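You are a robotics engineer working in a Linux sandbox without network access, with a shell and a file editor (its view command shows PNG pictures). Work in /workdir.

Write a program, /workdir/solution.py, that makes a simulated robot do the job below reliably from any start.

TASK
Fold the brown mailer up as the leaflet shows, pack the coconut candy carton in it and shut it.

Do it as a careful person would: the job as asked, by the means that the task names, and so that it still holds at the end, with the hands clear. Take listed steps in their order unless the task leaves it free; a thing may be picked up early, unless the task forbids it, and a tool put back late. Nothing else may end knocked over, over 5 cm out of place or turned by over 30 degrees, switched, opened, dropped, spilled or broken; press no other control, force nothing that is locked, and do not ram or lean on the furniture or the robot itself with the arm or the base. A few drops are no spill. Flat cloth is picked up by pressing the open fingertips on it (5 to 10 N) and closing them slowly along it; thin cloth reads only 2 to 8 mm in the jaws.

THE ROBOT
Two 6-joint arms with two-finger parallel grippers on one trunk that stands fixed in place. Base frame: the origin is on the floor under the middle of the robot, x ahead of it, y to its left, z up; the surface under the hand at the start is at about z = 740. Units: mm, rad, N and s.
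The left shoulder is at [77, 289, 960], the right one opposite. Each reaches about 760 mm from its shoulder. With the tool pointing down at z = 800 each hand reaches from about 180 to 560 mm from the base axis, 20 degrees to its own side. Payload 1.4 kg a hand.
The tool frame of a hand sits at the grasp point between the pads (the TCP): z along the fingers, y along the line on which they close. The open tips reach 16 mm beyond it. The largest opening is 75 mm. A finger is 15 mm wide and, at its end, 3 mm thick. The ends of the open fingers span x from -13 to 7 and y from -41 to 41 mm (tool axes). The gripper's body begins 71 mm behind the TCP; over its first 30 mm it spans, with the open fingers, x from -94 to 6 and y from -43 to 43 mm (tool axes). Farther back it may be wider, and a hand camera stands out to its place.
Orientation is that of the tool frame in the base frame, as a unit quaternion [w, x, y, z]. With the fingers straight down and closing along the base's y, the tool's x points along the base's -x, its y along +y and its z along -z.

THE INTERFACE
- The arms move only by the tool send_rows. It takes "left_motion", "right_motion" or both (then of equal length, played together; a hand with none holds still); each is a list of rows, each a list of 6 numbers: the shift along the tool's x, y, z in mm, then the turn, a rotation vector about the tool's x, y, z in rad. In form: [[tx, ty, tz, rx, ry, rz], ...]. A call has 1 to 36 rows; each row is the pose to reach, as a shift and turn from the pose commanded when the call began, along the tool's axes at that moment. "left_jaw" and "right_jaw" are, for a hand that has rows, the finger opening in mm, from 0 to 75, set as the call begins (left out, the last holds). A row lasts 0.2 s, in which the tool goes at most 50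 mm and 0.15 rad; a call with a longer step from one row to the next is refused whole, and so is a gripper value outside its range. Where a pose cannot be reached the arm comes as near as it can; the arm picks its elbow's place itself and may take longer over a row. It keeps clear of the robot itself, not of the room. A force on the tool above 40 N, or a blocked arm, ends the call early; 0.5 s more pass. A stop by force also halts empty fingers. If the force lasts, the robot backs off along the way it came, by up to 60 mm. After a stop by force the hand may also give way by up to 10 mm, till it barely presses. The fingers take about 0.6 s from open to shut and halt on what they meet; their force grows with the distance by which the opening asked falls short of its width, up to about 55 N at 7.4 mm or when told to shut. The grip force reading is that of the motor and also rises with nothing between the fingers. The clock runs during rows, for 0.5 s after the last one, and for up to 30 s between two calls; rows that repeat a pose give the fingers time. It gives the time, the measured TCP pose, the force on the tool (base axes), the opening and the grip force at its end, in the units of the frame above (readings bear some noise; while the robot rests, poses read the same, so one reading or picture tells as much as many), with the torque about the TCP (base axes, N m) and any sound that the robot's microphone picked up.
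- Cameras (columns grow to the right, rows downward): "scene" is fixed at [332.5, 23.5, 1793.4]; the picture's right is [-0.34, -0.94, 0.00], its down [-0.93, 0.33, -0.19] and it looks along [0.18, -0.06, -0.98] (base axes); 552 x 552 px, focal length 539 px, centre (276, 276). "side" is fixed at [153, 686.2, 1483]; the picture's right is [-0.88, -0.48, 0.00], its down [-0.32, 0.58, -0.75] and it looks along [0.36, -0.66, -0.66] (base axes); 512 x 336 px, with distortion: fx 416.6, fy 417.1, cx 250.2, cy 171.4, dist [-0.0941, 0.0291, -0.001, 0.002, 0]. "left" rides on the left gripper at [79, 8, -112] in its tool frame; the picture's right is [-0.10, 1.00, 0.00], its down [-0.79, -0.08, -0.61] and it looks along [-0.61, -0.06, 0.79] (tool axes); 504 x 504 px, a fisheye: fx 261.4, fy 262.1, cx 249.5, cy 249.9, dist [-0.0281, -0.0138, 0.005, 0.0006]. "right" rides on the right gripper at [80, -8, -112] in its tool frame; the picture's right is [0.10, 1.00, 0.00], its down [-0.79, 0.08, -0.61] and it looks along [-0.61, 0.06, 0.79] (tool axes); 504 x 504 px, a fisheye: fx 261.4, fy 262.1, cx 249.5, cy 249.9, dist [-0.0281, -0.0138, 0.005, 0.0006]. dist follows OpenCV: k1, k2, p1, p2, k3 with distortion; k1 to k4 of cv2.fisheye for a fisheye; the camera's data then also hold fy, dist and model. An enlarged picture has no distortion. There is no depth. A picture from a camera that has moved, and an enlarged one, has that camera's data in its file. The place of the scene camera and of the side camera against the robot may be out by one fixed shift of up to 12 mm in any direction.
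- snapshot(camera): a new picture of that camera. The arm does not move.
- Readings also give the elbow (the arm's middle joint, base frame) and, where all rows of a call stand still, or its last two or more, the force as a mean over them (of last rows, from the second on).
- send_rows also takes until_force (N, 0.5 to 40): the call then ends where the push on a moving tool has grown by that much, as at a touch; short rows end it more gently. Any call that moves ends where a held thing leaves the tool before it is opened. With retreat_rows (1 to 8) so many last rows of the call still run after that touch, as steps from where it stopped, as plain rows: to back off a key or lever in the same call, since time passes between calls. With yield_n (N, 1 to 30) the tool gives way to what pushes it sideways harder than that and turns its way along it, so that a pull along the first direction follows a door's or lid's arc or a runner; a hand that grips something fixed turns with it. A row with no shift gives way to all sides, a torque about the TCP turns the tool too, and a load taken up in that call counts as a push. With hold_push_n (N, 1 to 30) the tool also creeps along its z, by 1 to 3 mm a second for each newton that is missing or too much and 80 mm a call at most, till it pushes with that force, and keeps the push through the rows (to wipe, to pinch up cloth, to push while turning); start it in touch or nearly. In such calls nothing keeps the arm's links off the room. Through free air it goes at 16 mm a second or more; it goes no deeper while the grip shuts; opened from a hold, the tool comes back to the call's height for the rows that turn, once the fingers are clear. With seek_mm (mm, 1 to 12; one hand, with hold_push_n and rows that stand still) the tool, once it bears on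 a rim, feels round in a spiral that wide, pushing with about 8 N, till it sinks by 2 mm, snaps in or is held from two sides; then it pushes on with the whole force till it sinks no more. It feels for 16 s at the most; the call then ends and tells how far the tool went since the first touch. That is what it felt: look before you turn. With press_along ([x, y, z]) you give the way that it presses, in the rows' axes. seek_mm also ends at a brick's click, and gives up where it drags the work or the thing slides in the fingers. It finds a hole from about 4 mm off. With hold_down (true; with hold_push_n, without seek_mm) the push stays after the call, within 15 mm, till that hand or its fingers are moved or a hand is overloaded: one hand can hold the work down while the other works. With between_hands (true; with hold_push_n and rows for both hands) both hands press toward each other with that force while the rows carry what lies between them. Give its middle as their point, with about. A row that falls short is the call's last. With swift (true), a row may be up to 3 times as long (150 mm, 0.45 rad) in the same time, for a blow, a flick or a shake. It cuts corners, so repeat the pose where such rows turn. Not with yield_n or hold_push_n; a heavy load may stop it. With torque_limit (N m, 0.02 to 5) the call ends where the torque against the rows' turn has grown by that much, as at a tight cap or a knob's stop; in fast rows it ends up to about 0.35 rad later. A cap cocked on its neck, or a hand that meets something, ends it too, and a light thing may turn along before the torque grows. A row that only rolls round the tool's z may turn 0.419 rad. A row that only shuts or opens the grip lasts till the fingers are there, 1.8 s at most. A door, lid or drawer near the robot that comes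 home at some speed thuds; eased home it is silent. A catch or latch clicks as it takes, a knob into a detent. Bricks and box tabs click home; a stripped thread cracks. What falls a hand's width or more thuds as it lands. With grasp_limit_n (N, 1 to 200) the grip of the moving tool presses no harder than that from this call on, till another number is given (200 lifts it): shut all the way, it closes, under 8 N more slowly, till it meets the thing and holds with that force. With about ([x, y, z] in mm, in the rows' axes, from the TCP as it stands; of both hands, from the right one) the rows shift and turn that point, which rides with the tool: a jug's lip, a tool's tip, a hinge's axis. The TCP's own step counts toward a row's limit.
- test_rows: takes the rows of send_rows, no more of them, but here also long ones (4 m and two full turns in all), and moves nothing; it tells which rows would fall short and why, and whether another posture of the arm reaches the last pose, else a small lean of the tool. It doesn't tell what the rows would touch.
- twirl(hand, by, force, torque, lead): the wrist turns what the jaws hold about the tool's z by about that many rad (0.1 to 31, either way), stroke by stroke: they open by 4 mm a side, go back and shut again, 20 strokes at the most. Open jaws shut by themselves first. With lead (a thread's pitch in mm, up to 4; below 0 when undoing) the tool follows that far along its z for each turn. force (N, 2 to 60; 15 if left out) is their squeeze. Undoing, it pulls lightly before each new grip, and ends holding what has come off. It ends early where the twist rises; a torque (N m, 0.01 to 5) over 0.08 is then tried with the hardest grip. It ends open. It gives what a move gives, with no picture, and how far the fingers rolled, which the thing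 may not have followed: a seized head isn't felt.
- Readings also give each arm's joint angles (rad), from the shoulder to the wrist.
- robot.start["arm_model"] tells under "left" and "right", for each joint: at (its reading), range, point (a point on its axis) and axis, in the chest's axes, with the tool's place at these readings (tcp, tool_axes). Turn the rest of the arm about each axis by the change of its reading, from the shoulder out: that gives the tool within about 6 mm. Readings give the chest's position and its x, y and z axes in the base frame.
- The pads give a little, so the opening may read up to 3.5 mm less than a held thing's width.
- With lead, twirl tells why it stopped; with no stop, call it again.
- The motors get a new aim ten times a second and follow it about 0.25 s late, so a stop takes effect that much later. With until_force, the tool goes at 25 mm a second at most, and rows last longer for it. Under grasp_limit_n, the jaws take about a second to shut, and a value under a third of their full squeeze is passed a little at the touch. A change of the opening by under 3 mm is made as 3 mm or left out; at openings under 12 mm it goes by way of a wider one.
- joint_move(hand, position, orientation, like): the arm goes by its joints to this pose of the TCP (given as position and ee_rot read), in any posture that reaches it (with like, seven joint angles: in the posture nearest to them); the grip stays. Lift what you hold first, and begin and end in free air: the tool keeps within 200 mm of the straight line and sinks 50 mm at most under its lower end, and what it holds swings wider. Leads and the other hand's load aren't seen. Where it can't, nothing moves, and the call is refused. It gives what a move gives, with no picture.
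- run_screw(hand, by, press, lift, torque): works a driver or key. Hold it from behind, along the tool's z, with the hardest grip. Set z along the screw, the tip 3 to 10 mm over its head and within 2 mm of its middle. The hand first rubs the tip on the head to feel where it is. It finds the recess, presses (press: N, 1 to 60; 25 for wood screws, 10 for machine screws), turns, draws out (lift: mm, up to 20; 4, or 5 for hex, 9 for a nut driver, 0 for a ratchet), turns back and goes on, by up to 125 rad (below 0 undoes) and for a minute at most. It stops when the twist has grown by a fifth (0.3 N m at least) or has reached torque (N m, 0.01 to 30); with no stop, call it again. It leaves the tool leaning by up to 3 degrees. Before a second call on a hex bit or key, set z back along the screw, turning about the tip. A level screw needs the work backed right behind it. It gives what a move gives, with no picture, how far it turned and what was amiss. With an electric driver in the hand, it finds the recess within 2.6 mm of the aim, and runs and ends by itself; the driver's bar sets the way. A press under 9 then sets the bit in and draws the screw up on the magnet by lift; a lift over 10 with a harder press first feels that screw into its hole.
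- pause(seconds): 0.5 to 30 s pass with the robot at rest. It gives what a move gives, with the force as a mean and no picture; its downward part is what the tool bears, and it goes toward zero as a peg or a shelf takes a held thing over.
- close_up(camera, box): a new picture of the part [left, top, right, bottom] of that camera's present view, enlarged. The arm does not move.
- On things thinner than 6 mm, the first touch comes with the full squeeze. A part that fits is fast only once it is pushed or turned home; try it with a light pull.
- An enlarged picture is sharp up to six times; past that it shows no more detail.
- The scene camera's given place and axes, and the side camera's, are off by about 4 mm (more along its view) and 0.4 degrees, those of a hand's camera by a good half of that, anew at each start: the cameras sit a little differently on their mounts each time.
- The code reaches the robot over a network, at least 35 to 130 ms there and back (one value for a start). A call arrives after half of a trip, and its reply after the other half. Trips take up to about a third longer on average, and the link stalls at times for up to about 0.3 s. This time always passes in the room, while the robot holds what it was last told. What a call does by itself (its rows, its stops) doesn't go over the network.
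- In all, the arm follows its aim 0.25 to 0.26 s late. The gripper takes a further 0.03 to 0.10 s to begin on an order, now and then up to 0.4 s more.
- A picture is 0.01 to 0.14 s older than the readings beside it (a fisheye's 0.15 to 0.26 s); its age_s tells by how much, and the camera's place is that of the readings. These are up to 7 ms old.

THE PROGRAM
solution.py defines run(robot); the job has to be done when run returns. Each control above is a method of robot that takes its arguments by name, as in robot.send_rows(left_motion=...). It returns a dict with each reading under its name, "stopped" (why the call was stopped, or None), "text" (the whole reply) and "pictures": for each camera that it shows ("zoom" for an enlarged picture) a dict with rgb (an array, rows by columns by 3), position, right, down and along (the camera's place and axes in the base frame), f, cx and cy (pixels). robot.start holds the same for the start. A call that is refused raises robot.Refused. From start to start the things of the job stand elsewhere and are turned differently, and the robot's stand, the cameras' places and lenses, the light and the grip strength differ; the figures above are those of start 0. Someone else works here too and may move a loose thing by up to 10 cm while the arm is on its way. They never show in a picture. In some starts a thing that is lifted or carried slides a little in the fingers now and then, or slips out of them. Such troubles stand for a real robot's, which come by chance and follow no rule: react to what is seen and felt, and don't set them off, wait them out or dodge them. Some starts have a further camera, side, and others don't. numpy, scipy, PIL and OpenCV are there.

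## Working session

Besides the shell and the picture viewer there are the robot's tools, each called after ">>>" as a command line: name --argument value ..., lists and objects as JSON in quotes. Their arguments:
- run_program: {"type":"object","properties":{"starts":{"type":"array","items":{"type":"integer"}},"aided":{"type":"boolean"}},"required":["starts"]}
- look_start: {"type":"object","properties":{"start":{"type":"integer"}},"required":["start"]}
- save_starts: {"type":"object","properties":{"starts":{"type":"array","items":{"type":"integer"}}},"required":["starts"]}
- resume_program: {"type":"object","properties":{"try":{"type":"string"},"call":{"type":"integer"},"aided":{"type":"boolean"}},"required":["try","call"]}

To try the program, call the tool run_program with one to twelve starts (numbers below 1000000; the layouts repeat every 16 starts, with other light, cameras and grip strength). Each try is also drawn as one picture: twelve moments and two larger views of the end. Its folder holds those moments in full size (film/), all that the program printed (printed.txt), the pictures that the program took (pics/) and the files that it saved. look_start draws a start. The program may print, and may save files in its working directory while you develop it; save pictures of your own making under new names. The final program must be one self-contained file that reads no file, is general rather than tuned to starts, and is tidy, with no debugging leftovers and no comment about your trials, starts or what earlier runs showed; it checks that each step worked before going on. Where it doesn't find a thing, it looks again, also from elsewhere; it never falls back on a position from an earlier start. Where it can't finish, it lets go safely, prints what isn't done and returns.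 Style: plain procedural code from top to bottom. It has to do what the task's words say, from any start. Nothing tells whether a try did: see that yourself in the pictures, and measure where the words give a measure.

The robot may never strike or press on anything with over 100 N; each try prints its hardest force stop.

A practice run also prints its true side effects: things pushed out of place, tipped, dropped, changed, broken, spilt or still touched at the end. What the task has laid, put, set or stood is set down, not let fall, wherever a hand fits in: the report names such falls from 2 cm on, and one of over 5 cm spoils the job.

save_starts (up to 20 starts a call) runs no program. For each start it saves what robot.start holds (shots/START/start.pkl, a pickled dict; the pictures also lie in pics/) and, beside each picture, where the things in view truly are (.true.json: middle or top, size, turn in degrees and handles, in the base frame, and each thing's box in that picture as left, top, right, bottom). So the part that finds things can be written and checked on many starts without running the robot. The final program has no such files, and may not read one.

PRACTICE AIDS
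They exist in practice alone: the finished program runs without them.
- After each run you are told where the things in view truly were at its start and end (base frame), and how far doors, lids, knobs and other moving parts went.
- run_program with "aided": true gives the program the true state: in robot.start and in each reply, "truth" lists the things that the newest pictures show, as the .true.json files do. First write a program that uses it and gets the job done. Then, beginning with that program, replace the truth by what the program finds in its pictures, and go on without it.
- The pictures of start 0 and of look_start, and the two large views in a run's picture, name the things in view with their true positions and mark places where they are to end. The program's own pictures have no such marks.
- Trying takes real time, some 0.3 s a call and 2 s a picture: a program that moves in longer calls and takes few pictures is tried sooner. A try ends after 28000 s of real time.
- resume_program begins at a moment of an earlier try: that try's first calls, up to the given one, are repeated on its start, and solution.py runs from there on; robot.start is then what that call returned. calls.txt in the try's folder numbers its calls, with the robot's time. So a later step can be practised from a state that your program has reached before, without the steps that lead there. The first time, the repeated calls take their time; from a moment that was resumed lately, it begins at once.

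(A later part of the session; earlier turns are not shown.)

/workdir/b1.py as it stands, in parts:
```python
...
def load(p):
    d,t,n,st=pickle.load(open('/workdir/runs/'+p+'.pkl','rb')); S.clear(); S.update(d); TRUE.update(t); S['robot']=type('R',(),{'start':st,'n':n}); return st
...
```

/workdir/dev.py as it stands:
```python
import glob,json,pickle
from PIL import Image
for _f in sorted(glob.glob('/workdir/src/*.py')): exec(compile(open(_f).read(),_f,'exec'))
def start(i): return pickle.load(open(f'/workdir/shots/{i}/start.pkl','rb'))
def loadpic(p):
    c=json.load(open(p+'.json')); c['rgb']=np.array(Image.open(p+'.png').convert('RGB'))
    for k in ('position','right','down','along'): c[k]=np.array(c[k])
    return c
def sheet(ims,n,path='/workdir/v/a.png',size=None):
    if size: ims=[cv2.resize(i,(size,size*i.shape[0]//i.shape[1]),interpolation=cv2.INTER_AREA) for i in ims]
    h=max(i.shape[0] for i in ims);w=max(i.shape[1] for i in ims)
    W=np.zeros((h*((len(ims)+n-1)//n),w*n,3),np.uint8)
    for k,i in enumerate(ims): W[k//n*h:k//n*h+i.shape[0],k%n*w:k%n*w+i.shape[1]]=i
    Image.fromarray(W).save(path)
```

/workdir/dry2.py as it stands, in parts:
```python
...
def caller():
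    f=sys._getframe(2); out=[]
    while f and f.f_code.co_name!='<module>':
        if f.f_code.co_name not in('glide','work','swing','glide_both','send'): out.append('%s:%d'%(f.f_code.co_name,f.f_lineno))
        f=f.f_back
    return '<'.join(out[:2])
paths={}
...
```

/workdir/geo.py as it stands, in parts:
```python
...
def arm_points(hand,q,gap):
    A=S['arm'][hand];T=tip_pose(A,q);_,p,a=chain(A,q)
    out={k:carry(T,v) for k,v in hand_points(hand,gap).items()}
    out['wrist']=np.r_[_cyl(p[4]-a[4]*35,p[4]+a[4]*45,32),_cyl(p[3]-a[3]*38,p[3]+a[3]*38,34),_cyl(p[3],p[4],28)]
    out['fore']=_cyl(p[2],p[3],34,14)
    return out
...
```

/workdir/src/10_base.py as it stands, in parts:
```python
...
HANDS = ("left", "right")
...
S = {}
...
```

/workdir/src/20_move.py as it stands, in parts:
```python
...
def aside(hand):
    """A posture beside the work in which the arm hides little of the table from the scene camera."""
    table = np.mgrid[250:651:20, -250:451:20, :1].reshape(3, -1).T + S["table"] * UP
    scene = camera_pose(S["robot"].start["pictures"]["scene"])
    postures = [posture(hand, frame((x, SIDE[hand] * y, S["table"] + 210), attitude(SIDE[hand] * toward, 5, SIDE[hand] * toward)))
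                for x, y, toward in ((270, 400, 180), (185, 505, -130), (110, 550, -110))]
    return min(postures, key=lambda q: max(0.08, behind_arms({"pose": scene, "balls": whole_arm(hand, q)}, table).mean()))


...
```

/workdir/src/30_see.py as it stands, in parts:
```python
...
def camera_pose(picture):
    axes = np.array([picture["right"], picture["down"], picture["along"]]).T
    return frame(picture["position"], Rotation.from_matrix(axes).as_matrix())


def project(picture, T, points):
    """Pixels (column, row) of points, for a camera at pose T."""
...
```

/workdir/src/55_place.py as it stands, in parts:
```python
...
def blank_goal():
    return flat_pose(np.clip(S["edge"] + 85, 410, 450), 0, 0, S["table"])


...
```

```bash
cd /workdir; grep -n "" runs/067_start15/log.txt | sed -n '/## 8 /,/## 9 /p' | cut -c1-220; grep -n "" runs/067_start15/log.txt | sed -n '/## 17 /,$p' | cut -c1-220 | head -30; cat pv.py; ls runs/067_start15 | head -80 | tr '\n' ' '
```

```text
63:## 8 fold_ears ('right',)
64:grip 2.3 l -41,-62,32.2 F3,-7,0 front=91 back=81 427,0,742 4
65:look289 0.36 [err -1.7 -0.8 0.1 back 72/73] r 216,-68,159.1 F0,-5,-0 front=88 back=73 lid=-1 455,6,742 -89
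66:RETRY Stopped a move ended early: stopped in row 1 (right hand): the force on the tool passed its limit at 51 N (the readings are from after the stop); the commanded pose is now the measured one
67:look309 0.30 [err 1.1 -2.4 -0.3 back 76/77] l -302,-69,189.2 F2,-4,-1 front=84 back=77 Rbe=2 454,6,741 -89
68:look313 0.30 [err 0.4 -1.1 0.1 back 80/77] r 302,-68,189.9 F-1,-4,-2  
69:grip 2.3 l -46,-58,30.2 F-1,-5,2 front=89 454,6,742 -89
70:look325 0.37 [err -2.2 -1.3 0.0 back 74/76] r 215,-70,158.0 F2,3,2  
71:behind r 125,79,7.5 F-0,8,-4  
72:pushed 38 153.3 r 59,42,20.8 F1,-1,1 back=72 Rbe=148 454,6,741 -89
73:held r 60,44,20.6 F1,-0,2 back=70 Rbe=150 
74:look337 0.36 [err -2.4 -0.9 0.2 back 70/70 Rbe 88/86] r 217,-70,161.3 F1,4,1 Rbe=86 454,6,742 -89
75:behind r 120,-80,24.9 F-0,3,-1  
76:pushed 34 154.5 r 61,-40,24.7 F1,2,0 Rfe=158 454,6,742 -88
77:held r 61,-41,24.7 F-0,2,0 Rfe=159 
78:look349 0.35 [err -0.8 0.3 -0.2 back 71/70 Rfe 88/92] r 214,-73,159.5 F-1,3,0 Rfe=92 
79:== s8 call 349 t 593
80:## 9 fold_ears ('left',)
167:## 17 fold_wing ('left',)
168:look620 0.38 [err -2.7 -0.3 0.6 lid -5/-5] l -217,-67,158.8 F-1,4,-0 lid=-5 
169:grip 2.3 r 44,-58,30.5 F-2,3,0  452,6,741 -88
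170:look635 0.39 [err -1.0 -1.7 -0.1 lid -5/-5] l -215,-71,159.3 F-2,2,0  452,6,742 -88
171:half l -84,58,113.3 F-0,-5,1 Lwing=94 452,4,742 -89
172:round l -55,86,116.2 F-4,-7,2 front=89 Lwing=138 lid=-14 453,4,741 -89
173:narrow l -53,65,114.2 F-3,5,0 Lwing=142 lid=-6 453,3,741 -90
174:pinched 10.3 9.9 l -52,62,113.9 F-4,4,0 Lwing=172 lid=0 
175:look648 0.39 [err -1.8 -0.2 0.6 lid -4/-4 Lwing 41/99] l -216,-68,159.3 F-1,2,0 Lwing=99 lid=-4 452,2,741 -90
176:RETRY Failed the left wing would not stay folded
177:half l -77,58,119.7 F1,-4,2 Lwing=107 lid=-6 452,2,742 -89
178:round l -47,82,117.4 F-1,-7,2 back=88 Lwing=138 lid=-18 452,2,741 -89
179:narrow l -48,65,114.7 F-1,5,-0 Lwing=153 lid=-6 
180:pinched 11.5 28.8 l -46,59,113.1 F-4,6,0 Lwing=172 lid=0 
181:look662 0.38 [err -0.3 -1.1 -0.5 lid -6/-6 Lwing 42/98] l -215,-72,157.2 F-2,3,0 back=89 Lwing=98 lid=-6 
182:RETRY Failed the left wing would not stay folded
183:half l -77,57,119.9 F1,-4,2 Lwing=107 452,1,741 -89
184:round l -49,81,117.6 F-2,-7,2 back=88 Lwing=138 lid=-18 
185:narrow l -48,65,114.7 F-0,6,1 Lwing=153 lid=-6 451,1,741 -89
186:pinched 11.5 26.4 l -47,59,114.0 F-3,4,-1 Lwing=172 lid=0 
187:look676 0.39 [err -0.9 -0.8 -0.2 lid -4/-4 Lwing 41/103] l -216,-72,160.5 F-2,4,0 back=90 Lwing=103 lid=-4 
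188:RETRY Failed the left wing would not stay folded
189:half l -77,57,119.8 F1,-5,2 Lwing=107 lid=-5 
190:round l -53,88,119.7 F-2,-7,2 Lwing=155 lid=-11 451,0,741 -89
191:narrow l -48,65,114.9 F-2,5,-3 back=89 Lwing=154 lid=-7 
192:pinched 11.5 28.7 l -47,60,114.7 F-4,4,0 Lwing=172 lid=0 
193:look690 0.39 [err -0.7 -0.9 -0.0 lid -4/-4 Lwing 41/104] l -216,-70,159.3 F-2,4,0 Lwing=104 lid=-4 
194:RETRY Failed the left wing would not stay folded
195:FAILED the left wing would not stay folded 690 {'name': 'coconut candy carton', 'centre': [448.0, -5.0, 759.0], 'size': [110.0, 52.0, 32.0], 'yaw': -89.0, 'tilt': 0, 'foot_top_z': [743.0, 775.0]} {'left outer': 89.5,
import sys,glob,cv2,numpy as np
from PIL import Image
run=sorted(glob.glob('/workdir/runs/%03d_*'%int(sys.argv[1])))[0]; pat=sys.argv[2] if len(sys.argv)>2 else '*'
n=int(sys.argv[3]) if len(sys.argv)>3 else 4; size=int(sys.argv[4]) if len(sys.argv)>4 else 380
fs=[f for f in sorted(glob.glob(run+'/pics/*'+pat+'.png')) if '/000_' not in f]
if len(sys.argv)>5: fs=eval('fs[%s]'%sys.argv[5])
ims=[]
for f in fs:
    i=np.array(Image.open(f).convert('RGB')); i=cv2.resize(i,(size,size*i.shape[0]//i.shape[1]),interpolation=cv2.INTER_AREA)
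    cv2.putText(i,f.split('/')[-1][:-4],(4,14),0,.45,(255,255,0),1); ims.append(i)
h=max(i.shape[0] for i in ims);W=np.zeros((h*((len(ims)+n-1)//n),size*min(n,len(ims)),3),np.uint8)
for k,i in enumerate(ims): W[k//n*h:k//n*h+i.shape[0],k%n*size:k%n*size+size]=i
Image.fromarray(W).save('/workdir/v/a.png'); print(len(ims))
calls.txt film film.png log.txt look165.pkl look172.pkl look188.pkl look201.pkl look206.pkl look229.pkl look247.pkl look253.pkl look260.pkl look276.pkl look289.pkl look309.pkl look313.pkl look325.pkl look337.pkl look349.pkl look354.pkl look366.pkl look378.pkl look389.pkl look393.pkl look408.pkl look413.pkl look425.pkl look429.pkl look441.pkl look454.pkl look461.pkl look476.pkl look484.pkl look489.pkl look504.pkl look519.pkl look529.pkl look534.pkl look550.pkl look563.pkl look570.pkl look585.pkl look601.pkl look615.pkl look620.pkl look635.pkl look648.pkl look662.pkl look676.pkl look690.pkl pics printed.txt s1.pkl s10.pkl s11.pkl s12.pkl s13.pkl s14.pkl s15.pkl s16.pkl s2.pkl s3.pkl s4.pkl s5.pkl s6.pkl s7.pkl s8.pkl s9.pkl solution.py 
```

```bash
cd /workdir; sed -n '/## 3 /,/## 4 /p' runs/067_start225/log.txt | cut -c1-160 | head -24; sed -n '/## 3 /,/## 4 /p' runs/067_start230/log.txt | cut -c1-200;  sed -n '/## 14 /,$p' runs/067_start230/log.txt | cut -c1-200; cat t4.py
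```

```text
## 3 place_blank ()
blank [432.3 203.7] -58 [432.0, 208.0, 741.0]
blank [343.  -16.7] -55 [346.0, -15.0, 742.0]
blank [317.   11.8] -46 [319.0, 13.0, 742.0]
blank [293.4  14.5] -32 [295.0, 15.0, 742.0]
blank [283.4  22.5] -27 [285.0, 23.0, 742.0]
blank [368.3  14.1] -31 [371.0, 16.0, 742.0]
blank [332.2  -4.8] -15 [334.0, -3.0, 742.0]
blank [334.1  -3.4] -17 [336.0, -2.0, 742.0]
blank [333.6  -1.8] -16 [336.0, 0.0, 742.0]
blank [337.3  -3.3] -16 [340.0, -2.0, 742.0]
blank [336.6  -6.9] -15 [339.0, -5.0, 742.0]
blank [337.6  -6.7] -16 [340.0, -5.0, 742.0]
blank [338.3  -1. ] -15 [341.0, 0.0, 742.0]
blank [338.6  -5. ] -16 [341.0, -4.0, 742.0]
RETRY Failed the blank would not slide into place
blank [338.7  -6.3] -15 [341.0, -5.0, 742.0]
blank [339.   -6.3] -15 [341.0, -5.0, 742.0]
blank [339.1  -6.3] -15 [342.0, -5.0, 742.0]
blank [339.3  -6.3] -15 [342.0, -5.0, 742.0]
blank [339.6  -6.3] -15 [342.0, -5.0, 742.0]
blank [339.8  -6.3] -15 [342.0, -5.0, 742.0]
blank [340.   -6.4] -15 [342.0, -5.0, 742.0]
blank [340.   -6.3] -15 [342.0, -5.0, 742.0]
## 3 place_blank ()
blank [327.9 103.4] -56 [319.0, 108.0, 741.0]
  , approached as far as the arm can: row 28 (row 28: the arm would meet the robot's body; short by 9.0 mm and 0.035 rad)
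left joints allow a turn about
RETRY Stopped a move ended early: out of reach
blank [327.9 103.4] -56 [319.0, 108.0, 741.0]
  , approached as far as the arm can: row 28 (row 28: the arm would meet the robot's body; short by 9.0 mm and 0.035 rad)
left joints allow a turn about
RETRY Stopped a move ended early: out of reach
blank [327.9 103.4] -56 [319.0, 108.0, 741.0]
  , approached as far as the arm can: row 28 (row 28: the arm would meet the robot's body; short by 8.0 mm and 0.035 rad)
left joints allow a turn about
blank [324.   -6.8] -29 [316.0, -3.0, 742.0]
blank [372.1  14. ] -5 [364.0, 18.0, 742.0]
blank [422.3  -5.7] -3 [415.0, -1.0, 742.0]
== s3 call 122 t 225
## 4 calibrate (10,)
## 14 pack_carton ()
look520 0.30 [err -0.5 -0.8 0.4 lid -3/-0] r 215,-70,156.7 F1,5,1  433,-4,741 -89
carton score 1.39 0.48
carton [ 349.  -431.   741.4] [ 342.3 -430.8  757.4]
gripped 0.0 r 425,-90,16.2 F-0,0,-2  
carton score 0.55 0.21
carton score 0.49 0.07
carton score 0.55 0.03
carton score 0.70 0.11
carton score 0.50 0.07
carton score 0.43 0.07
RETRY Failed the carton was not found
carton score 0.55 0.21
carton score 0.49 0.07
carton score 0.58 0.03
carton score 0.68 0.12
carton score 0.69 0.15
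carton score 0.43 0.07
RETRY Failed the carton was not found
carton score 0.55 0.21
carton score 0.49 0.07
carton score 0.58 0.04
carton score 0.69 0.12
carton score 0.65 0.11
carton score 0.54 0.09
RETRY Failed the carton was not found
carton score 0.55 0.21
carton score 0.47 0.07
carton score 0.58 0.03
carton score 0.69 0.11
carton score 0.57 0.12
carton score 0.51 0.16
RETRY Failed the carton was not found
FAILED the carton was not found 620 {'name': 'coconut candy carton', 'centre': [349.0, -516.0, 756.0], 'size': [110.0, 52.0, 32.0], 'yaw': -178.0, 'tilt': 0, 'foot_top_z': [740.0, 772.0]} {'right fron
  short left 0.2 3.5 [-23.  -6.  97.  85.  89. -24.]
  short left 0.2 3.5 [-23.  -6.  97.  85.  89. -24.]
from dry2 import *
import dev
L=[(446,54,-34,255),(432,208,-57,283),(447,73,-14,293),(446,87,-94,297),(486,28,13,240),(438,118,-105,293),(319,108,-55,207),(473,204,-88,290),(402,228,-104,250),(439,176,-51,250),(442,178,-78,237),(443,19,-85,362),(287,41,-82,198),(409,-20,-125,250),(420,320,-98,285),(438,109,-49,195)]
_gb=dev.glide_both; last={}
def gb(st,j=None):
    _gb(st,j)
    if len(next(iter(st.values())))>5:
        for h,s in st.items(): last[h]=(s[1][:3,3],s[-4][0][:3,3]*0+s[3+13][0][:3,3]); a,b=last[h]; last[h]=(a+(b-a)/4,a+(b-a)*3/4)
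dev.glide_both=gb
for i,(x,y,yaw,e) in enumerate(L):
    S['box']=flat_pose(x,y,yaw,S['table']); S['edge']=e; out=[]
    print('#',i)
    try:
        for k in range(12):
            step_aside(*HANDS)
            if abs(wrap(yaw_of(S["box"]))) < 5 and apart(S["box"], blank_goal())[0] < 14: break
            last.clear(); slide_blank()
            if len(last)==2:
                a=last['left'][0]-last['right'][0]; b=last['left'][1]-last['right'][1]
                d=np.degrees(np.arctan2(b[1],b[0])-np.arctan2(a[1],a[0]))
                m0=(last['left'][0]+last['right'][0])/2; m1=(last['left'][1]+last['right'][1])/2
                S['box']=frame(m1*(1,1,0))@frame(R=about('z',d))@frame(-m0*(1,1,0))@S['box']
            else:
                a,b=next(iter(last.values())); S['box']=frame((b-a)*(1,1,0))@S['box']
            out.append('%d:%.0f,%.0f,%.0f'%(len(last),*S['box'][:2,3],yaw_of(S['box'])))
    except Failed as e: out.append(str(e))
    print('   ',out)
```

```bash
cd /workdir; python - <<'E'
import pickle,numpy as np,cv2
from PIL import Image
ims=[]
for f in ('look289','look648'):
    d=pickle.load(open('runs/067_start15/%s.pkl'%f,'rb'))
    for k,p in d['pics'].items():
        ims.append(cv2.resize(p['rgb'],(500,500)))
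Image.fromarray(np.vstack([np.hstack(ims[:2]),np.hstack(ims[2:])])).save('v/a.png')
E
sed -n '286,293p' runs/067_start15/calls.txt | cut -c1-200
```

```text
286 498.4 s send_rows
287 499.5 s pause
288 499.6 s snapshot
289 499.7 s close_up
290 503.8 s send_rows
291 504.6 s send_rows
292 505.4 s send_rows
293 506.7 s send_rows
```

View /workdir/v/a.png

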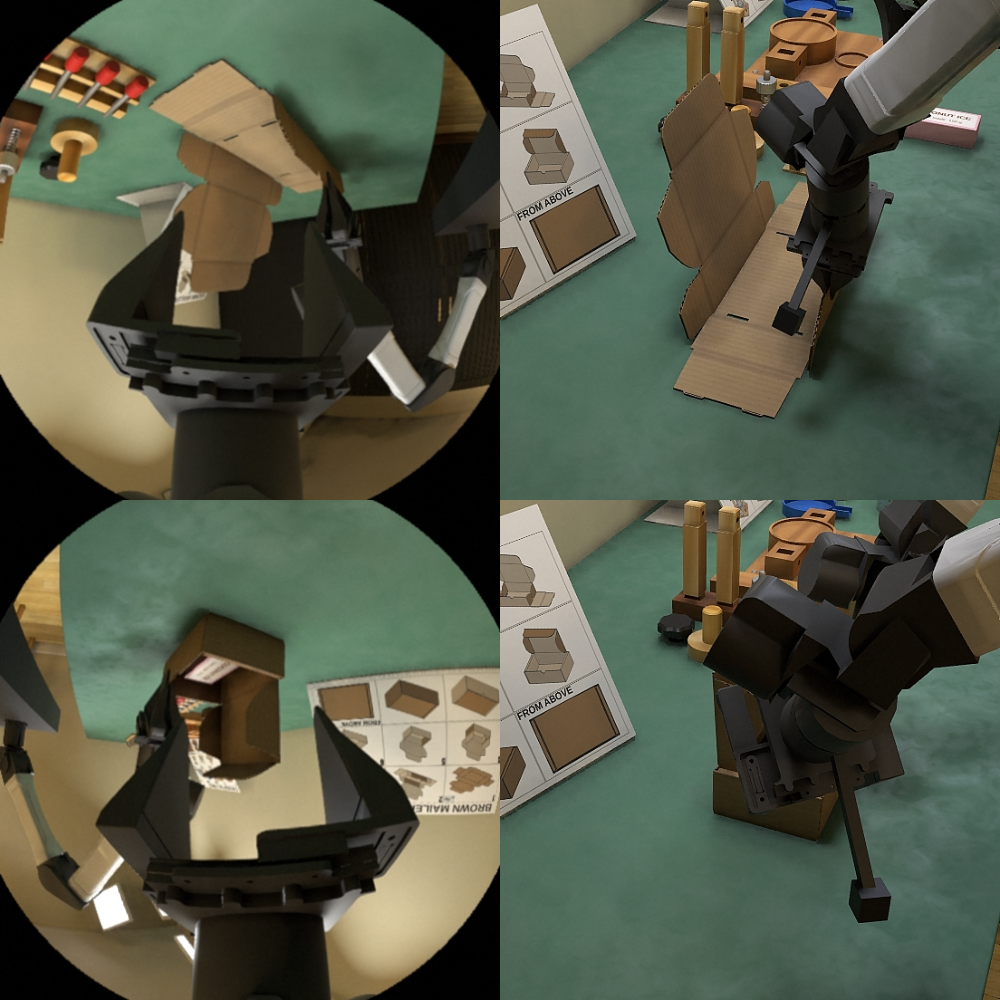

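```bash
cd /workdir; cat dry2.py dev.py; ls shots | tr '\n' ' '; python - <<'E'
import json,glob
f=glob.glob('shots/15/pics/*scene*.true.json')+glob.glob('shots/15/*scene*.true.json'); print(f)
d=json.load(open(f[0])); 
for t in (d if isinstance(d,list) else d['things']): print({k:v for k,v in t.items() if k in('name','centre','size','yaw','foot_top_z')})
E
```

```text
from geo import *
import dev,geo,sys
d,t,n,st=pickle.load(open('/workdir/runs/051_start10/s4.pkl','rb')); S.update(d)
class R:
    start=st;n=0
    class Refused(Exception): pass
    def pause(s,**k): return S['reply']
    def snapshot(s,**k): return S['reply']
S.update(robot=R(),clicks=0,adrift=set(),locked=set(),holder=None); S['way back']=[]; S['reply']=dict(S['reply'])
cur={h:S['aim'][h].copy() for h in HANDS}; V='-v' in sys.argv
def caller():
    f=sys._getframe(2); out=[]
    while f and f.f_code.co_name!='<module>':
        if f.f_code.co_name not in('glide','work','swing','glide_both','send'): out.append('%s:%d'%(f.f_code.co_name,f.f_lineno))
        f=f.f_back
    return '<'.join(out[:2])
paths={}
_wl=dev.with_lead
def wl(h,path,pushes): paths[h]=list(path); return _wl(h,path,pushes)
def send(commands,jaws=None,**o):
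    S['robot'].n+=1; who=caller()
    for h,j in (jaws or {}).items():
        if j==0 and ('grip_front' in who or 'fold_tuck' in who): j=2.4
        if j==0 and 'grip_carton' in who: j=51
        if j==0 and 'pinch_side' in who: j=11
        S['reply'][h+'_finger_gap']=j
    N=max(len(c) for c in commands.values()); bad={}
    for i in range(N):
        for h in commands:
            cur[h]=paths[h][min(i,len(paths[h])-1)]
            c=commands[h][min(i,len(commands[h])-1)]; T,p,_=chain(S['arm'][h],c); P=np.vstack([p[3:5],carry(T,(79,0,-112))])
            m=P[np.abs(P[:,1])<200,0]
            if len(m) and m.min()<200: bad[h+' trunk']=min(bad.get(h+' trunk',(999,)),(round(m.min()),))
        A={h:arm_points(h,cur[h],S['reply'][h+'_finger_gap']) for h in HANDS}
        if np.linalg.norm(tip_pose(S['arm']['left'],cur['left'])[:3,3]-tip_pose(S['arm']['right'],cur['right'])[:3,3])<330:
            b=between({k:v[::3] for k,v in A['left'].items()},{k:v[::3] for k,v in A['right'].items()})[0]
            if b[0]<18: bad['arms']=min(bad.get('arms',(99,)),b)
        for h in commands:
            free=not any(k in who for k in('push_over','fold_ear:','raise_side','roll_side','pinch_side','move_box','fold_tuck','lower_lid','fold_wing','slide_blank'))
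            r=to_panels({k:v[::2] for k,v in A[h].items() if k!='finger'},S['box'],S['folds']) if free or '-a' in sys.argv else []
            if r and r[0][0]<8: bad[h+' panel']=min(bad.get(h+' panel',(99,)),r[0])
            if free and any(k in who for k in('inspect','step_aside','carry_carton','pick_carton','back_out')):
                r=to_panels({'finger':A[h]['finger']},S['box'],S['folds'])
                if r and r[0][0]<4: bad[h+' finger']=min(bad.get(h+' finger',(99,)),r[0])
            tb=min((round(float(Q[:,2].min()-S['table'])),k) for k,Q in A[h].items() if k!='finger')
            if tb[0]<10: bad[h+' table']=min(bad.get(h+' table',(99,)),tb)
    for h in commands: S['reply'][h+'_joint angles']=np.insert(S['aim'][h],2,0)
    if bad or V: print(S['robot'].n,who,N,bad)
RES={'front':[29,86],'back':[0,60,84],'ear':[88],'outer':[49],'wing':[99],'tuck':[66]}
def see(hand,*worked):
    who=caller()
    for n in worked:
        k=n.split()[-1]
        if 'stand_side' in who and len(worked)>1 or 'lock_side' in who or 'check_rolled' in who or 'shut_lid' in who: continue
        if 'fold_front' in who and S['folds']['front']>20 and not STATE.get('ff'): STATE['ff']=1; continue
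        if k in RES: S['folds'][n]=RES[k].pop(0) if len(RES[k])>1 else RES[k][0]
    if 'lock_side' in who and 'back' not in S['locked']: S['folds']['back']=85
    if 'fold_ears' in who: S['folds']['back']=71
    if 'fold_tuck' in who and worked: S['folds']['lid']=-9
STATE={}
def fc(p,m,h): return S['box']@flat_pose(15 if not STATE.get('c') and not STATE.update(c=1) else 0,0,0,0) if h==120 else flat_pose(355,-430,0,S['table'])
def nt(*a):
    if 'short' in a[0]: print('   ',caller(),*a)
dev.__dict__.update(send=send,with_lead=wl,see_mailer=see,note=nt,log=print,checkpoint=lambda n:0,look=lambda c:1,look_closer=lambda *a:1,find_carton=fc,settle=lambda *a:0,jump=lambda h,q:take_stock(h,q),FLEX=0)
if __name__=='__main__':
  if '-far' in sys.argv: S['edge']=365; S['box']=blank_goal()
  for step,*a in [(loosen_front,),(fold_back,),(fold_front,),(fold_ears,'right'),(fold_ears,'left'),(stand_side,'left'),(stand_side,'right'),(lock_side,'right'),(lock_side,'left'),(pack_carton,),(fold_tuck,),(fold_wing,'right'),(fold_wing,'left'),(shut_lid,),(step_aside,*HANDS)]:
    print('##',step.__name__,a,S['robot'].n); step(*a)
import glob,json,pickle
from PIL import Image
for _f in sorted(glob.glob('/workdir/src/*.py')): exec(compile(open(_f).read(),_f,'exec'))
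def start(i): return pickle.load(open(f'/workdir/shots/{i}/start.pkl','rb'))
def loadpic(p):
    c=json.load(open(p+'.json')); c['rgb']=np.array(Image.open(p+'.png').convert('RGB'))
    for k in ('position','right','down','along'): c[k]=np.array(c[k])
    return c
def sheet(ims,n,path='/workdir/v/a.png',size=None):
    if size: ims=[cv2.resize(i,(size,size*i.shape[0]//i.shape[1]),interpolation=cv2.INTER_AREA) for i in ims]
    h=max(i.shape[0] for i in ims);w=max(i.shape[1] for i in ims)
    W=np.zeros((h*((len(ims)+n-1)//n),w*n,3),np.uint8)
    for k,i in enumerate(ims): W[k//n*h:k//n*h+i.shape[0],k%n*w:k%n*w+i.shape[1]]=i
    Image.fromarray(W).save(path)
0 1 10 11 12 124 127 13 14 15 16 17 18 19 2 20 200 201 202 203 204 205 206 207 208 209 21 210 211 212 213 214 215 216 217 218 219 22 220 221 222 223 224 225 226 227 228 229 23 230 231 232 233 234 235 236 237 24 25 26 27 28 29 3 30 31 4 47 5 6 63 7 79 8 9 95 ['shots/15/pics/000_scene.true.json']
{'name': 'brown mailer', 'centre': [438.0, 109.0, 741.0], 'size': [186.0, 118.0, 3.0], 'yaw': -49.0, 'foot_top_z': [740.0, 743.0]}
{'name': 'coconut candy carton', 'centre': [363.0, -82.0, 756.0], 'size': [110.0, 52.0, 32.0], 'yaw': -100.0, 'foot_top_z': [740.0, 772.0]}
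{'name': 'brown mailer inside', 'size': [142.0, 91.0], 'yaw': -49.0}
{'name': 'brown mailer left outer wall', 'centre': [358.0, 202.0, 741.0]}
{'name': 'brown mailer left wall top', 'centre': [337.0, 226.0, 741.0]}
{'name': 'brown mailer left inner wall', 'centre': [316.0, 250.0, 741.0]}
{'name': 'brown mailer left front ear', 'centre': [297.0, 140.0, 741.0]}
{'name': 'brown mailer left back ear', 'centre': [428.0, 253.0, 741.0]}
{'name': 'brown mailer front wall', 'centre': [371.0, 52.0, 741.0]}
{'name': 'brown mailer back wall', 'centre': [505.0, 166.0, 741.0]}
{'name': 'brown mailer left lid wing', 'centre': [504.0, 302.0, 741.0]}
{'name': 'brown mailer right front ear', 'centre': [448.0, -36.0, 741.0]}
{'name': 'brown mailer lid', 'centre': [570.0, 223.0, 741.0]}
{'name': 'brown mailer right outer wall', 'centre': [518.0, 16.0, 741.0]}
{'name': 'brown mailer right back ear', 'centre': [579.0, 77.0, 741.0]}
{'name': 'brown mailer right wall top', 'centre': [539.0, -9.0, 741.0]}
```

```bash
cd /workdir; cat > sw.py <<'E'
from dry2 import *
import dry2,dev
H=np.full((200,280),999.0); WHO=np.full((200,280),'',object)
_s=dry2.send
def send2(c,j=None,**o):
    who=caller()
    for h in c:
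        for q in paths[h]:
            P=np.vstack(list(arm_points(h,q,S['reply'][h+'_finger_gap']).values()))
            i=np.clip((P[:,0]/5).astype(int),0,199); k=np.clip(((P[:,1]+700)/5).astype(int),0,279); z=P[:,2]-S['table']
            o_=np.argsort(-z); i,k,z=i[o_],k[o_],z[o_]; m=z<H[i,k]; H[i[m],k[m]]=z[m]; WHO[i[m],k[m]]=who.split('<')[0] if not who.startswith(('settle','inspect')) else who
    import io,contextlib
    with contextlib.redirect_stdout(io.StringIO()): _s(c,j,**o)
dev.send=send2
S['edge']=200;S['box']=blank_goal()
for step,*a in [(loosen_front,),(fold_back,),(fold_front,),(fold_ears,'right'),(fold_ears,'left'),(stand_side,'left'),(stand_side,'right'),(lock_side,'right'),(lock_side,'left'),(pack_carton,),(fold_tuck,),(fold_wing,'right'),(fold_wing,'left'),(shut_lid,),(step_aside,*HANDS)]: step(*a)
pickle.dump((H,WHO),open('sw.pkl','wb'))
for x in range(500,700,20):
    row=[]
    for y in range(-460,460,40):
        b=H[x//5:x//5+4,(y+700)//5:(y+700)//5+8]; row.append('%3d'%b.min() if b.min()<160 else '  .')
    print(x,' '.join(row))
print('   ',' '.join('%3d'%(y//10) for y in range(-460,460,40)))
for x0,y0 in((580,-300),(540,-300),(600,-200),(600,-100),(580,-340),(540,-380),(580,260)):
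    b=H[x0//5:x0//5+8,(y0+700)//5:(y0+700)//5+8]; i,k=np.unravel_index(b.argmin(),b.shape); print(x0,y0,round(b.min()),WHO[x0//5+i,(y0+700)//5+k])
E
time python sw.py 2>&1 | tail -20
python - <<'E'
from dev import *
H,W=pickle.load(open('/workdir/sw.pkl','rb')); ims=[]
H=cv2.erode(H.astype(np.float32),np.ones((3,3)))
for i in range(16):
    st=start(i+16 if i==15 else i); p=st['pictures']['scene']; T=camera_pose(p)
    g=np.stack(np.broadcast_arrays(np.arange(200,800,2.5)[:,None],np.arange(-560,560,2.5),760.),-1)
    px=project(p,T,g).astype(np.float32); im=cv2.remap(p['rgb'],px[...,0],px[...,1],cv2.INTER_LINEAR)
    h=H[(g[...,0]/5).astype(int),((g[...,1]+700)/5).astype(int)]
    for lv,c in((110,(255,255,0)),(50,(255,0,0))):
        m=cv2.morphologyEx((h<lv).astype(np.uint8),cv2.MORPH_CLOSE,np.ones((9,9))); cs,_=cv2.findContours(m,cv2.RETR_EXTERNAL,cv2.CHAIN_APPROX_NONE); cv2.drawContours(im,cs,-1,c,1)
    im=np.ascontiguousarray(im[::-1,::-1]); cv2.putText(im,str(i),(4,16),0,.6,(255,255,255),2); ims.append(im)
sheet(ims,3)
E
```

```text
500  70  69  44  13  18  21   0 -17 -18 107 105   . 105 102  10 -22  -6  18  18  13  44  52  80
520   .   .  82  74  47  21   0 -18 -18  51 105   . 105  45 -24 -24  -6  16  41  74  86  79   .
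540   .   . 100  75  47  19  -2 -12  53 107 143   .   . 107  24 -20  -6  16  41  72  94   .   .
560   .   . 102  80  47  18  -2   4  62 107   .   .   . 107  57 -11  -8  13  41  72  94   .   .
580   .   . 118  91  44  18   4  60 128   .   .   .   .   .   .  40  -1  15  38  84 107   .   .
600   .   . 121  96  44  20   9  68 152   .   .   .   .   .   .  63   3  15  38  97 145   .   .
620   .   . 122  99  87  88  88 134   .   .   .   .   .   .   .   .   .  88  88 100 147   .   .
640   .   .   .   .   . 137 137 152   .   .   .   .   .   .   .   .   .  92  91 102   .   .   .
660   .   .   .   .   .   .   .   .   .   .   .   .   .   .   .   .   .   .   .   .   .   .   .
680   .   .   .   .   .   .   .   .   .   .   .   .   .   .   .   .   .   .   .   .   .   .   .
    -46 -42 -38 -34 -30 -26 -22 -18 -14 -10  -6  -2   2   6  10  14  18  22  26  30  34  38  42
580 -300 45 fold_ear:142
540 -300 48 fold_ear:142
600 -200 32 fold_ear:145
600 -100 999 
580 -340 91 fold_ear:142
540 -380 101 fold_ear:142
580 260 39 fold_ear:142
real	1m12.671s
user	1m4.812s
sys	0m0.226s
```

View /workdir/v/a.png

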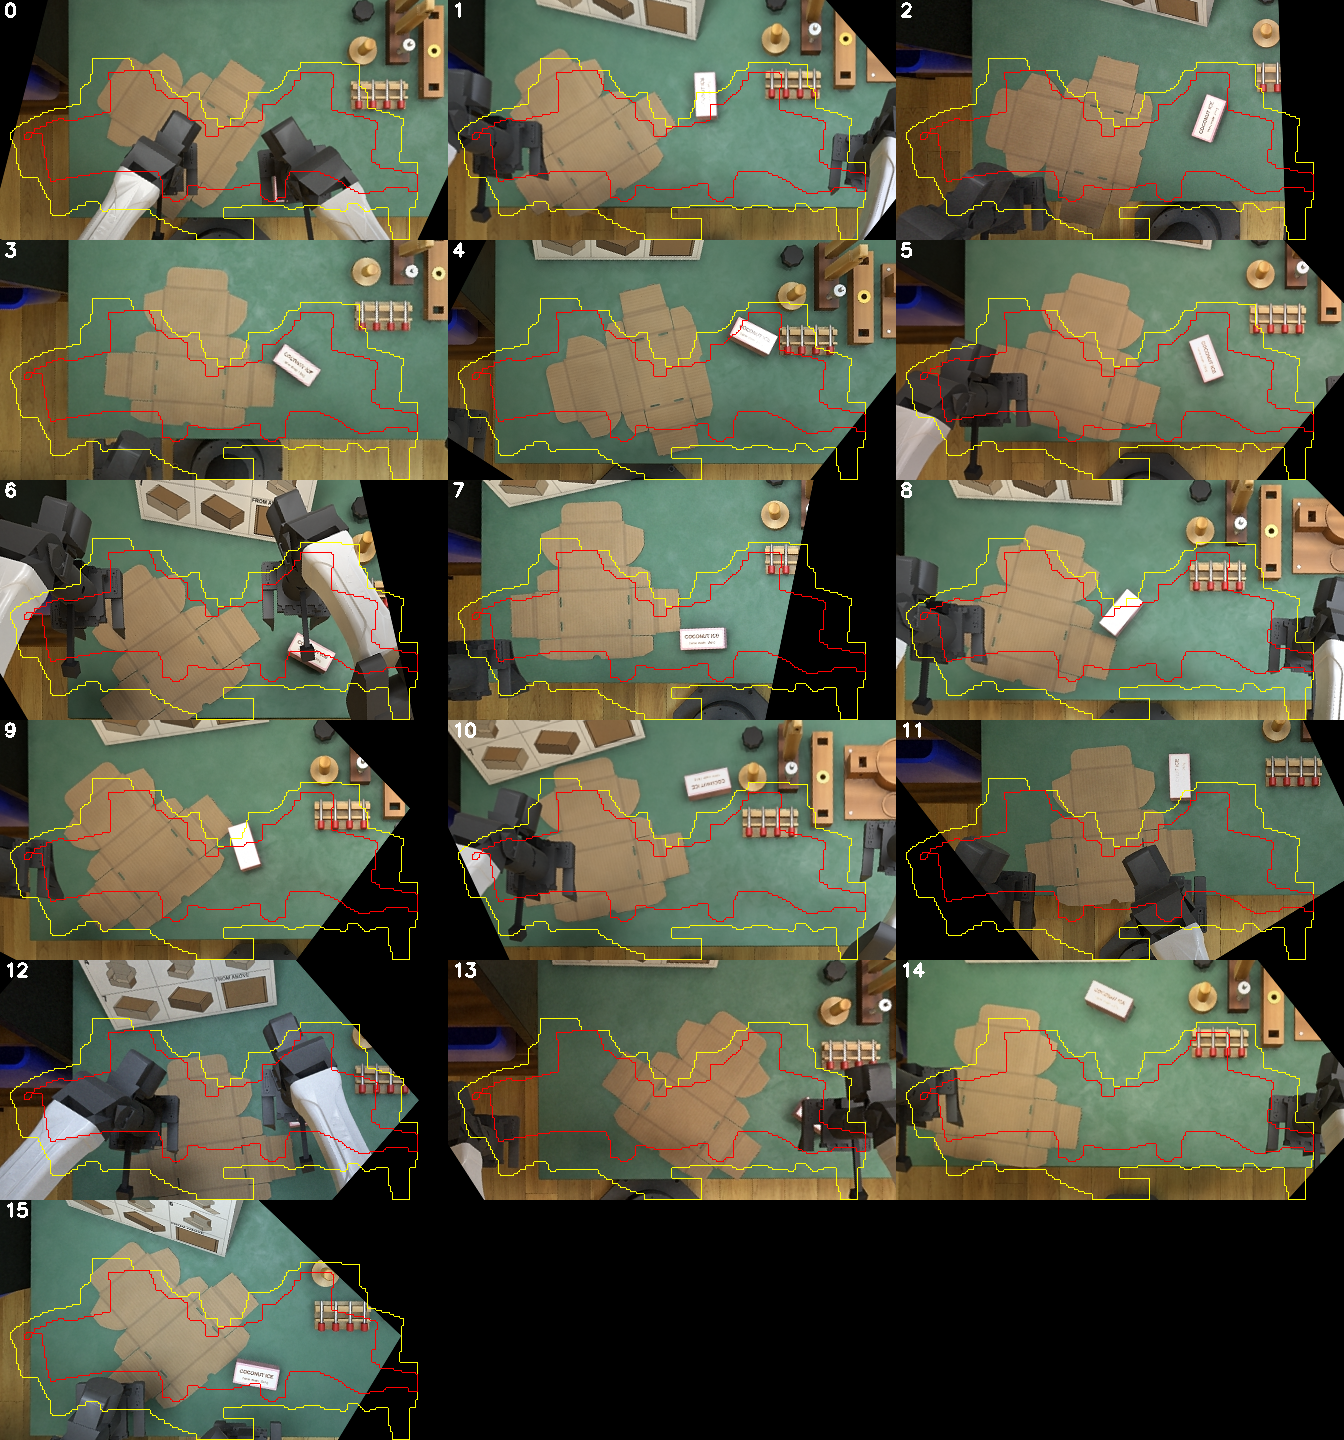

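```bash
cd /workdir; python - <<'E'
import json,glob,collections
T=collections.defaultdict(dict)
for f in glob.glob('shots/*/pics/*.true.json')+glob.glob('runs/*/pics/*.true.json'):
    import re
    i=int(re.search(r'(?:shots/|start)(\d+)',f).group(1))%16
    d=json.load(open(f))
    for t in (d if isinstance(d,list) else d['things']):
        if 'mailer' not in t['name'] and 'coconut' not in t['name']: T[i][t['name']]=(t.get('centre'),t.get('size'),t.get('yaw'),t.get('foot_top_z'))
for i in sorted(T): print(i,T[i])
import pickle,numpy as np
H,W=pickle.load(open('sw.pkl','rb'))
for x in range(440,560,20):
    print(x,[ (y,round(b.min()),W[x//5+np.unravel_index(b.argmin(),b.shape)[0],(y+700)//5+np.unravel_index(b.argmin(),b.shape)[1]][:16]) for y in range(-460,-200,40) for b in [H[x//5:x//5+4,(y+700)//5:(y+700)//5+8]] if b.min()<70])
E
```

```text
1 {'cross pin': ([611.0, -282.0, 754.0], [18.0, 18.0, 76.0], -90.0, [745.0, 763.0])}
2 {'cross pin': ([611.0, -346.0, 754.0], [18.0, 18.0, 76.0], -90.0, [745.0, 763.0]), 'pin rest': ([610.0, -400.0, 749.0], [140.0, 72.0, 19.0], -90.0, [740.0, 759.0])}
3 {'cross pin': ([611.0, -346.0, 754.0], [18.0, 18.0, 76.0], -90.0, [745.0, 763.0]), 'pin rest': ([610.0, -400.0, 749.0], [140.0, 72.0, 19.0], -90.0, [740.0, 759.0]), 'press spindle': ([715.0, -445.0, 788.0], [30.0, 30.0, 86.0], 0.0, [745.0, 831.0]), 'cross beam': ([715.0, -530.0, 756.0], [230.0, 50.0, 32.0], 0.0, [740.0, 772.0])}
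4 {'cross pin': ([561.0, -368.0, 754.0], [18.0, 18.0, 76.0], -90.0, [745.0, 763.0]), 'pin rest': ([560.0, -350.0, 749.0], [140.0, 72.0, 19.0], -90.0, [740.0, 759.0]), 'cross beam': ([665.0, -480.0, 756.0], [230.0, 50.0, 32.0], 0.0, [740.0, 772.0]), 'press spindle': ([665.0, -395.0, 788.0], [30.0, 30.0, 86.0], 0.0, [745.0, 831.0]), 'pine upright': ([720.0, -395.0, 831.0], [30.0, 26.0, 172.0], -90.0, [745.0, 917.0])}
5 {'cross pin': ([611.0, -454.0, 754.0], [18.0, 18.0, 76.0], -90.0, [745.0, 763.0])}
7 {'cross pin': ([611.0, -282.0, 754.0], [18.0, 18.0, 76.0], -90.0, [745.0, 763.0]), 'pin rest': ([610.0, -300.0, 749.0], [140.0, 72.0, 19.0], -90.0, [740.0, 759.0])}
8 {'cross pin': ([561.0, -196.0, 754.0], [18.0, 18.0, 76.0], -90.0, [745.0, 763.0]), 'pin rest': ([560.0, -250.0, 749.0], [140.0, 72.0, 19.0], -90.0, [740.0, 759.0])}
9 {'cross pin': ([561.0, -246.0, 754.0], [18.0, 18.0, 76.0], -90.0, [745.0, 763.0]), 'pin rest': ([560.0, -300.0, 749.0], [140.0, 72.0, 19.0], -90.0, [740.0, 759.0])}
10 {'cross pin': ([561.0, -268.0, 754.0], [18.0, 18.0, 76.0], -90.0, [745.0, 763.0])}
12 {'cross pin': ([511.0, -418.0, 754.0], [18.0, 18.0, 76.0], -90.0, [745.0, 763.0])}
13 {'cross pin': ([561.0, -468.0, 754.0], [18.0, 18.0, 76.0], -90.0, [745.0, 763.0]), 'pin rest': ([560.0, -450.0, 749.0], [140.0, 72.0, 19.0], -90.0, [740.0, 759.0])}
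14 {'cross pin': ([611.0, -232.0, 754.0], [18.0, 18.0, 76.0], -90.0, [745.0, 763.0]), 'pin rest': ([610.0, -250.0, 749.0], [140.0, 72.0, 19.0], -90.0, [740.0, 759.0])}
15 {'cross pin': ([511.0, -246.0, 754.0], [18.0, 18.0, 76.0], -90.0, [745.0, 763.0])}
440 [(-420, 54, 'raise_side:159'), (-380, 20, 'raise_side:159'), (-340, -5, 'raise_side:159'), (-300, -15, 'raise_side:159'), (-260, 12, 'raise_side:163'), (-220, 4, 'fold_front:85')]
460 [(-420, 61, 'raise_side:159'), (-380, 17, 'raise_side:159'), (-340, 0, 'raise_side:159'), (-300, 13, 'raise_side:163'), (-260, 17, 'fold_front:85'), (-220, 4, 'fold_front:85')]
480 [(-420, 63, 'raise_side:159'), (-380, 12, 'raise_side:159'), (-340, 5, 'raise_side:159'), (-300, 13, 'raise_side:163'), (-260, 24, 'fold_ear:145'), (-220, 19, 'fold_ear:145')]
500 [(-420, 70, 'raise_side:159'), (-380, 45, 'raise_side:159'), (-340, 13, 'raise_side:163'), (-300, 18, 'raise_side:163'), (-260, 22, 'fold_ear:145'), (-220, 0, 'fold_ear:142')]
520 [(-300, 48, 'fold_ear:142'), (-260, 21, 'fold_ear:145'), (-220, 0, 'fold_ear:142')]
540 [(-300, 48, 'fold_ear:142'), (-260, 19, 'fold_ear:145'), (-220, -3, 'fold_ear:142')]
```

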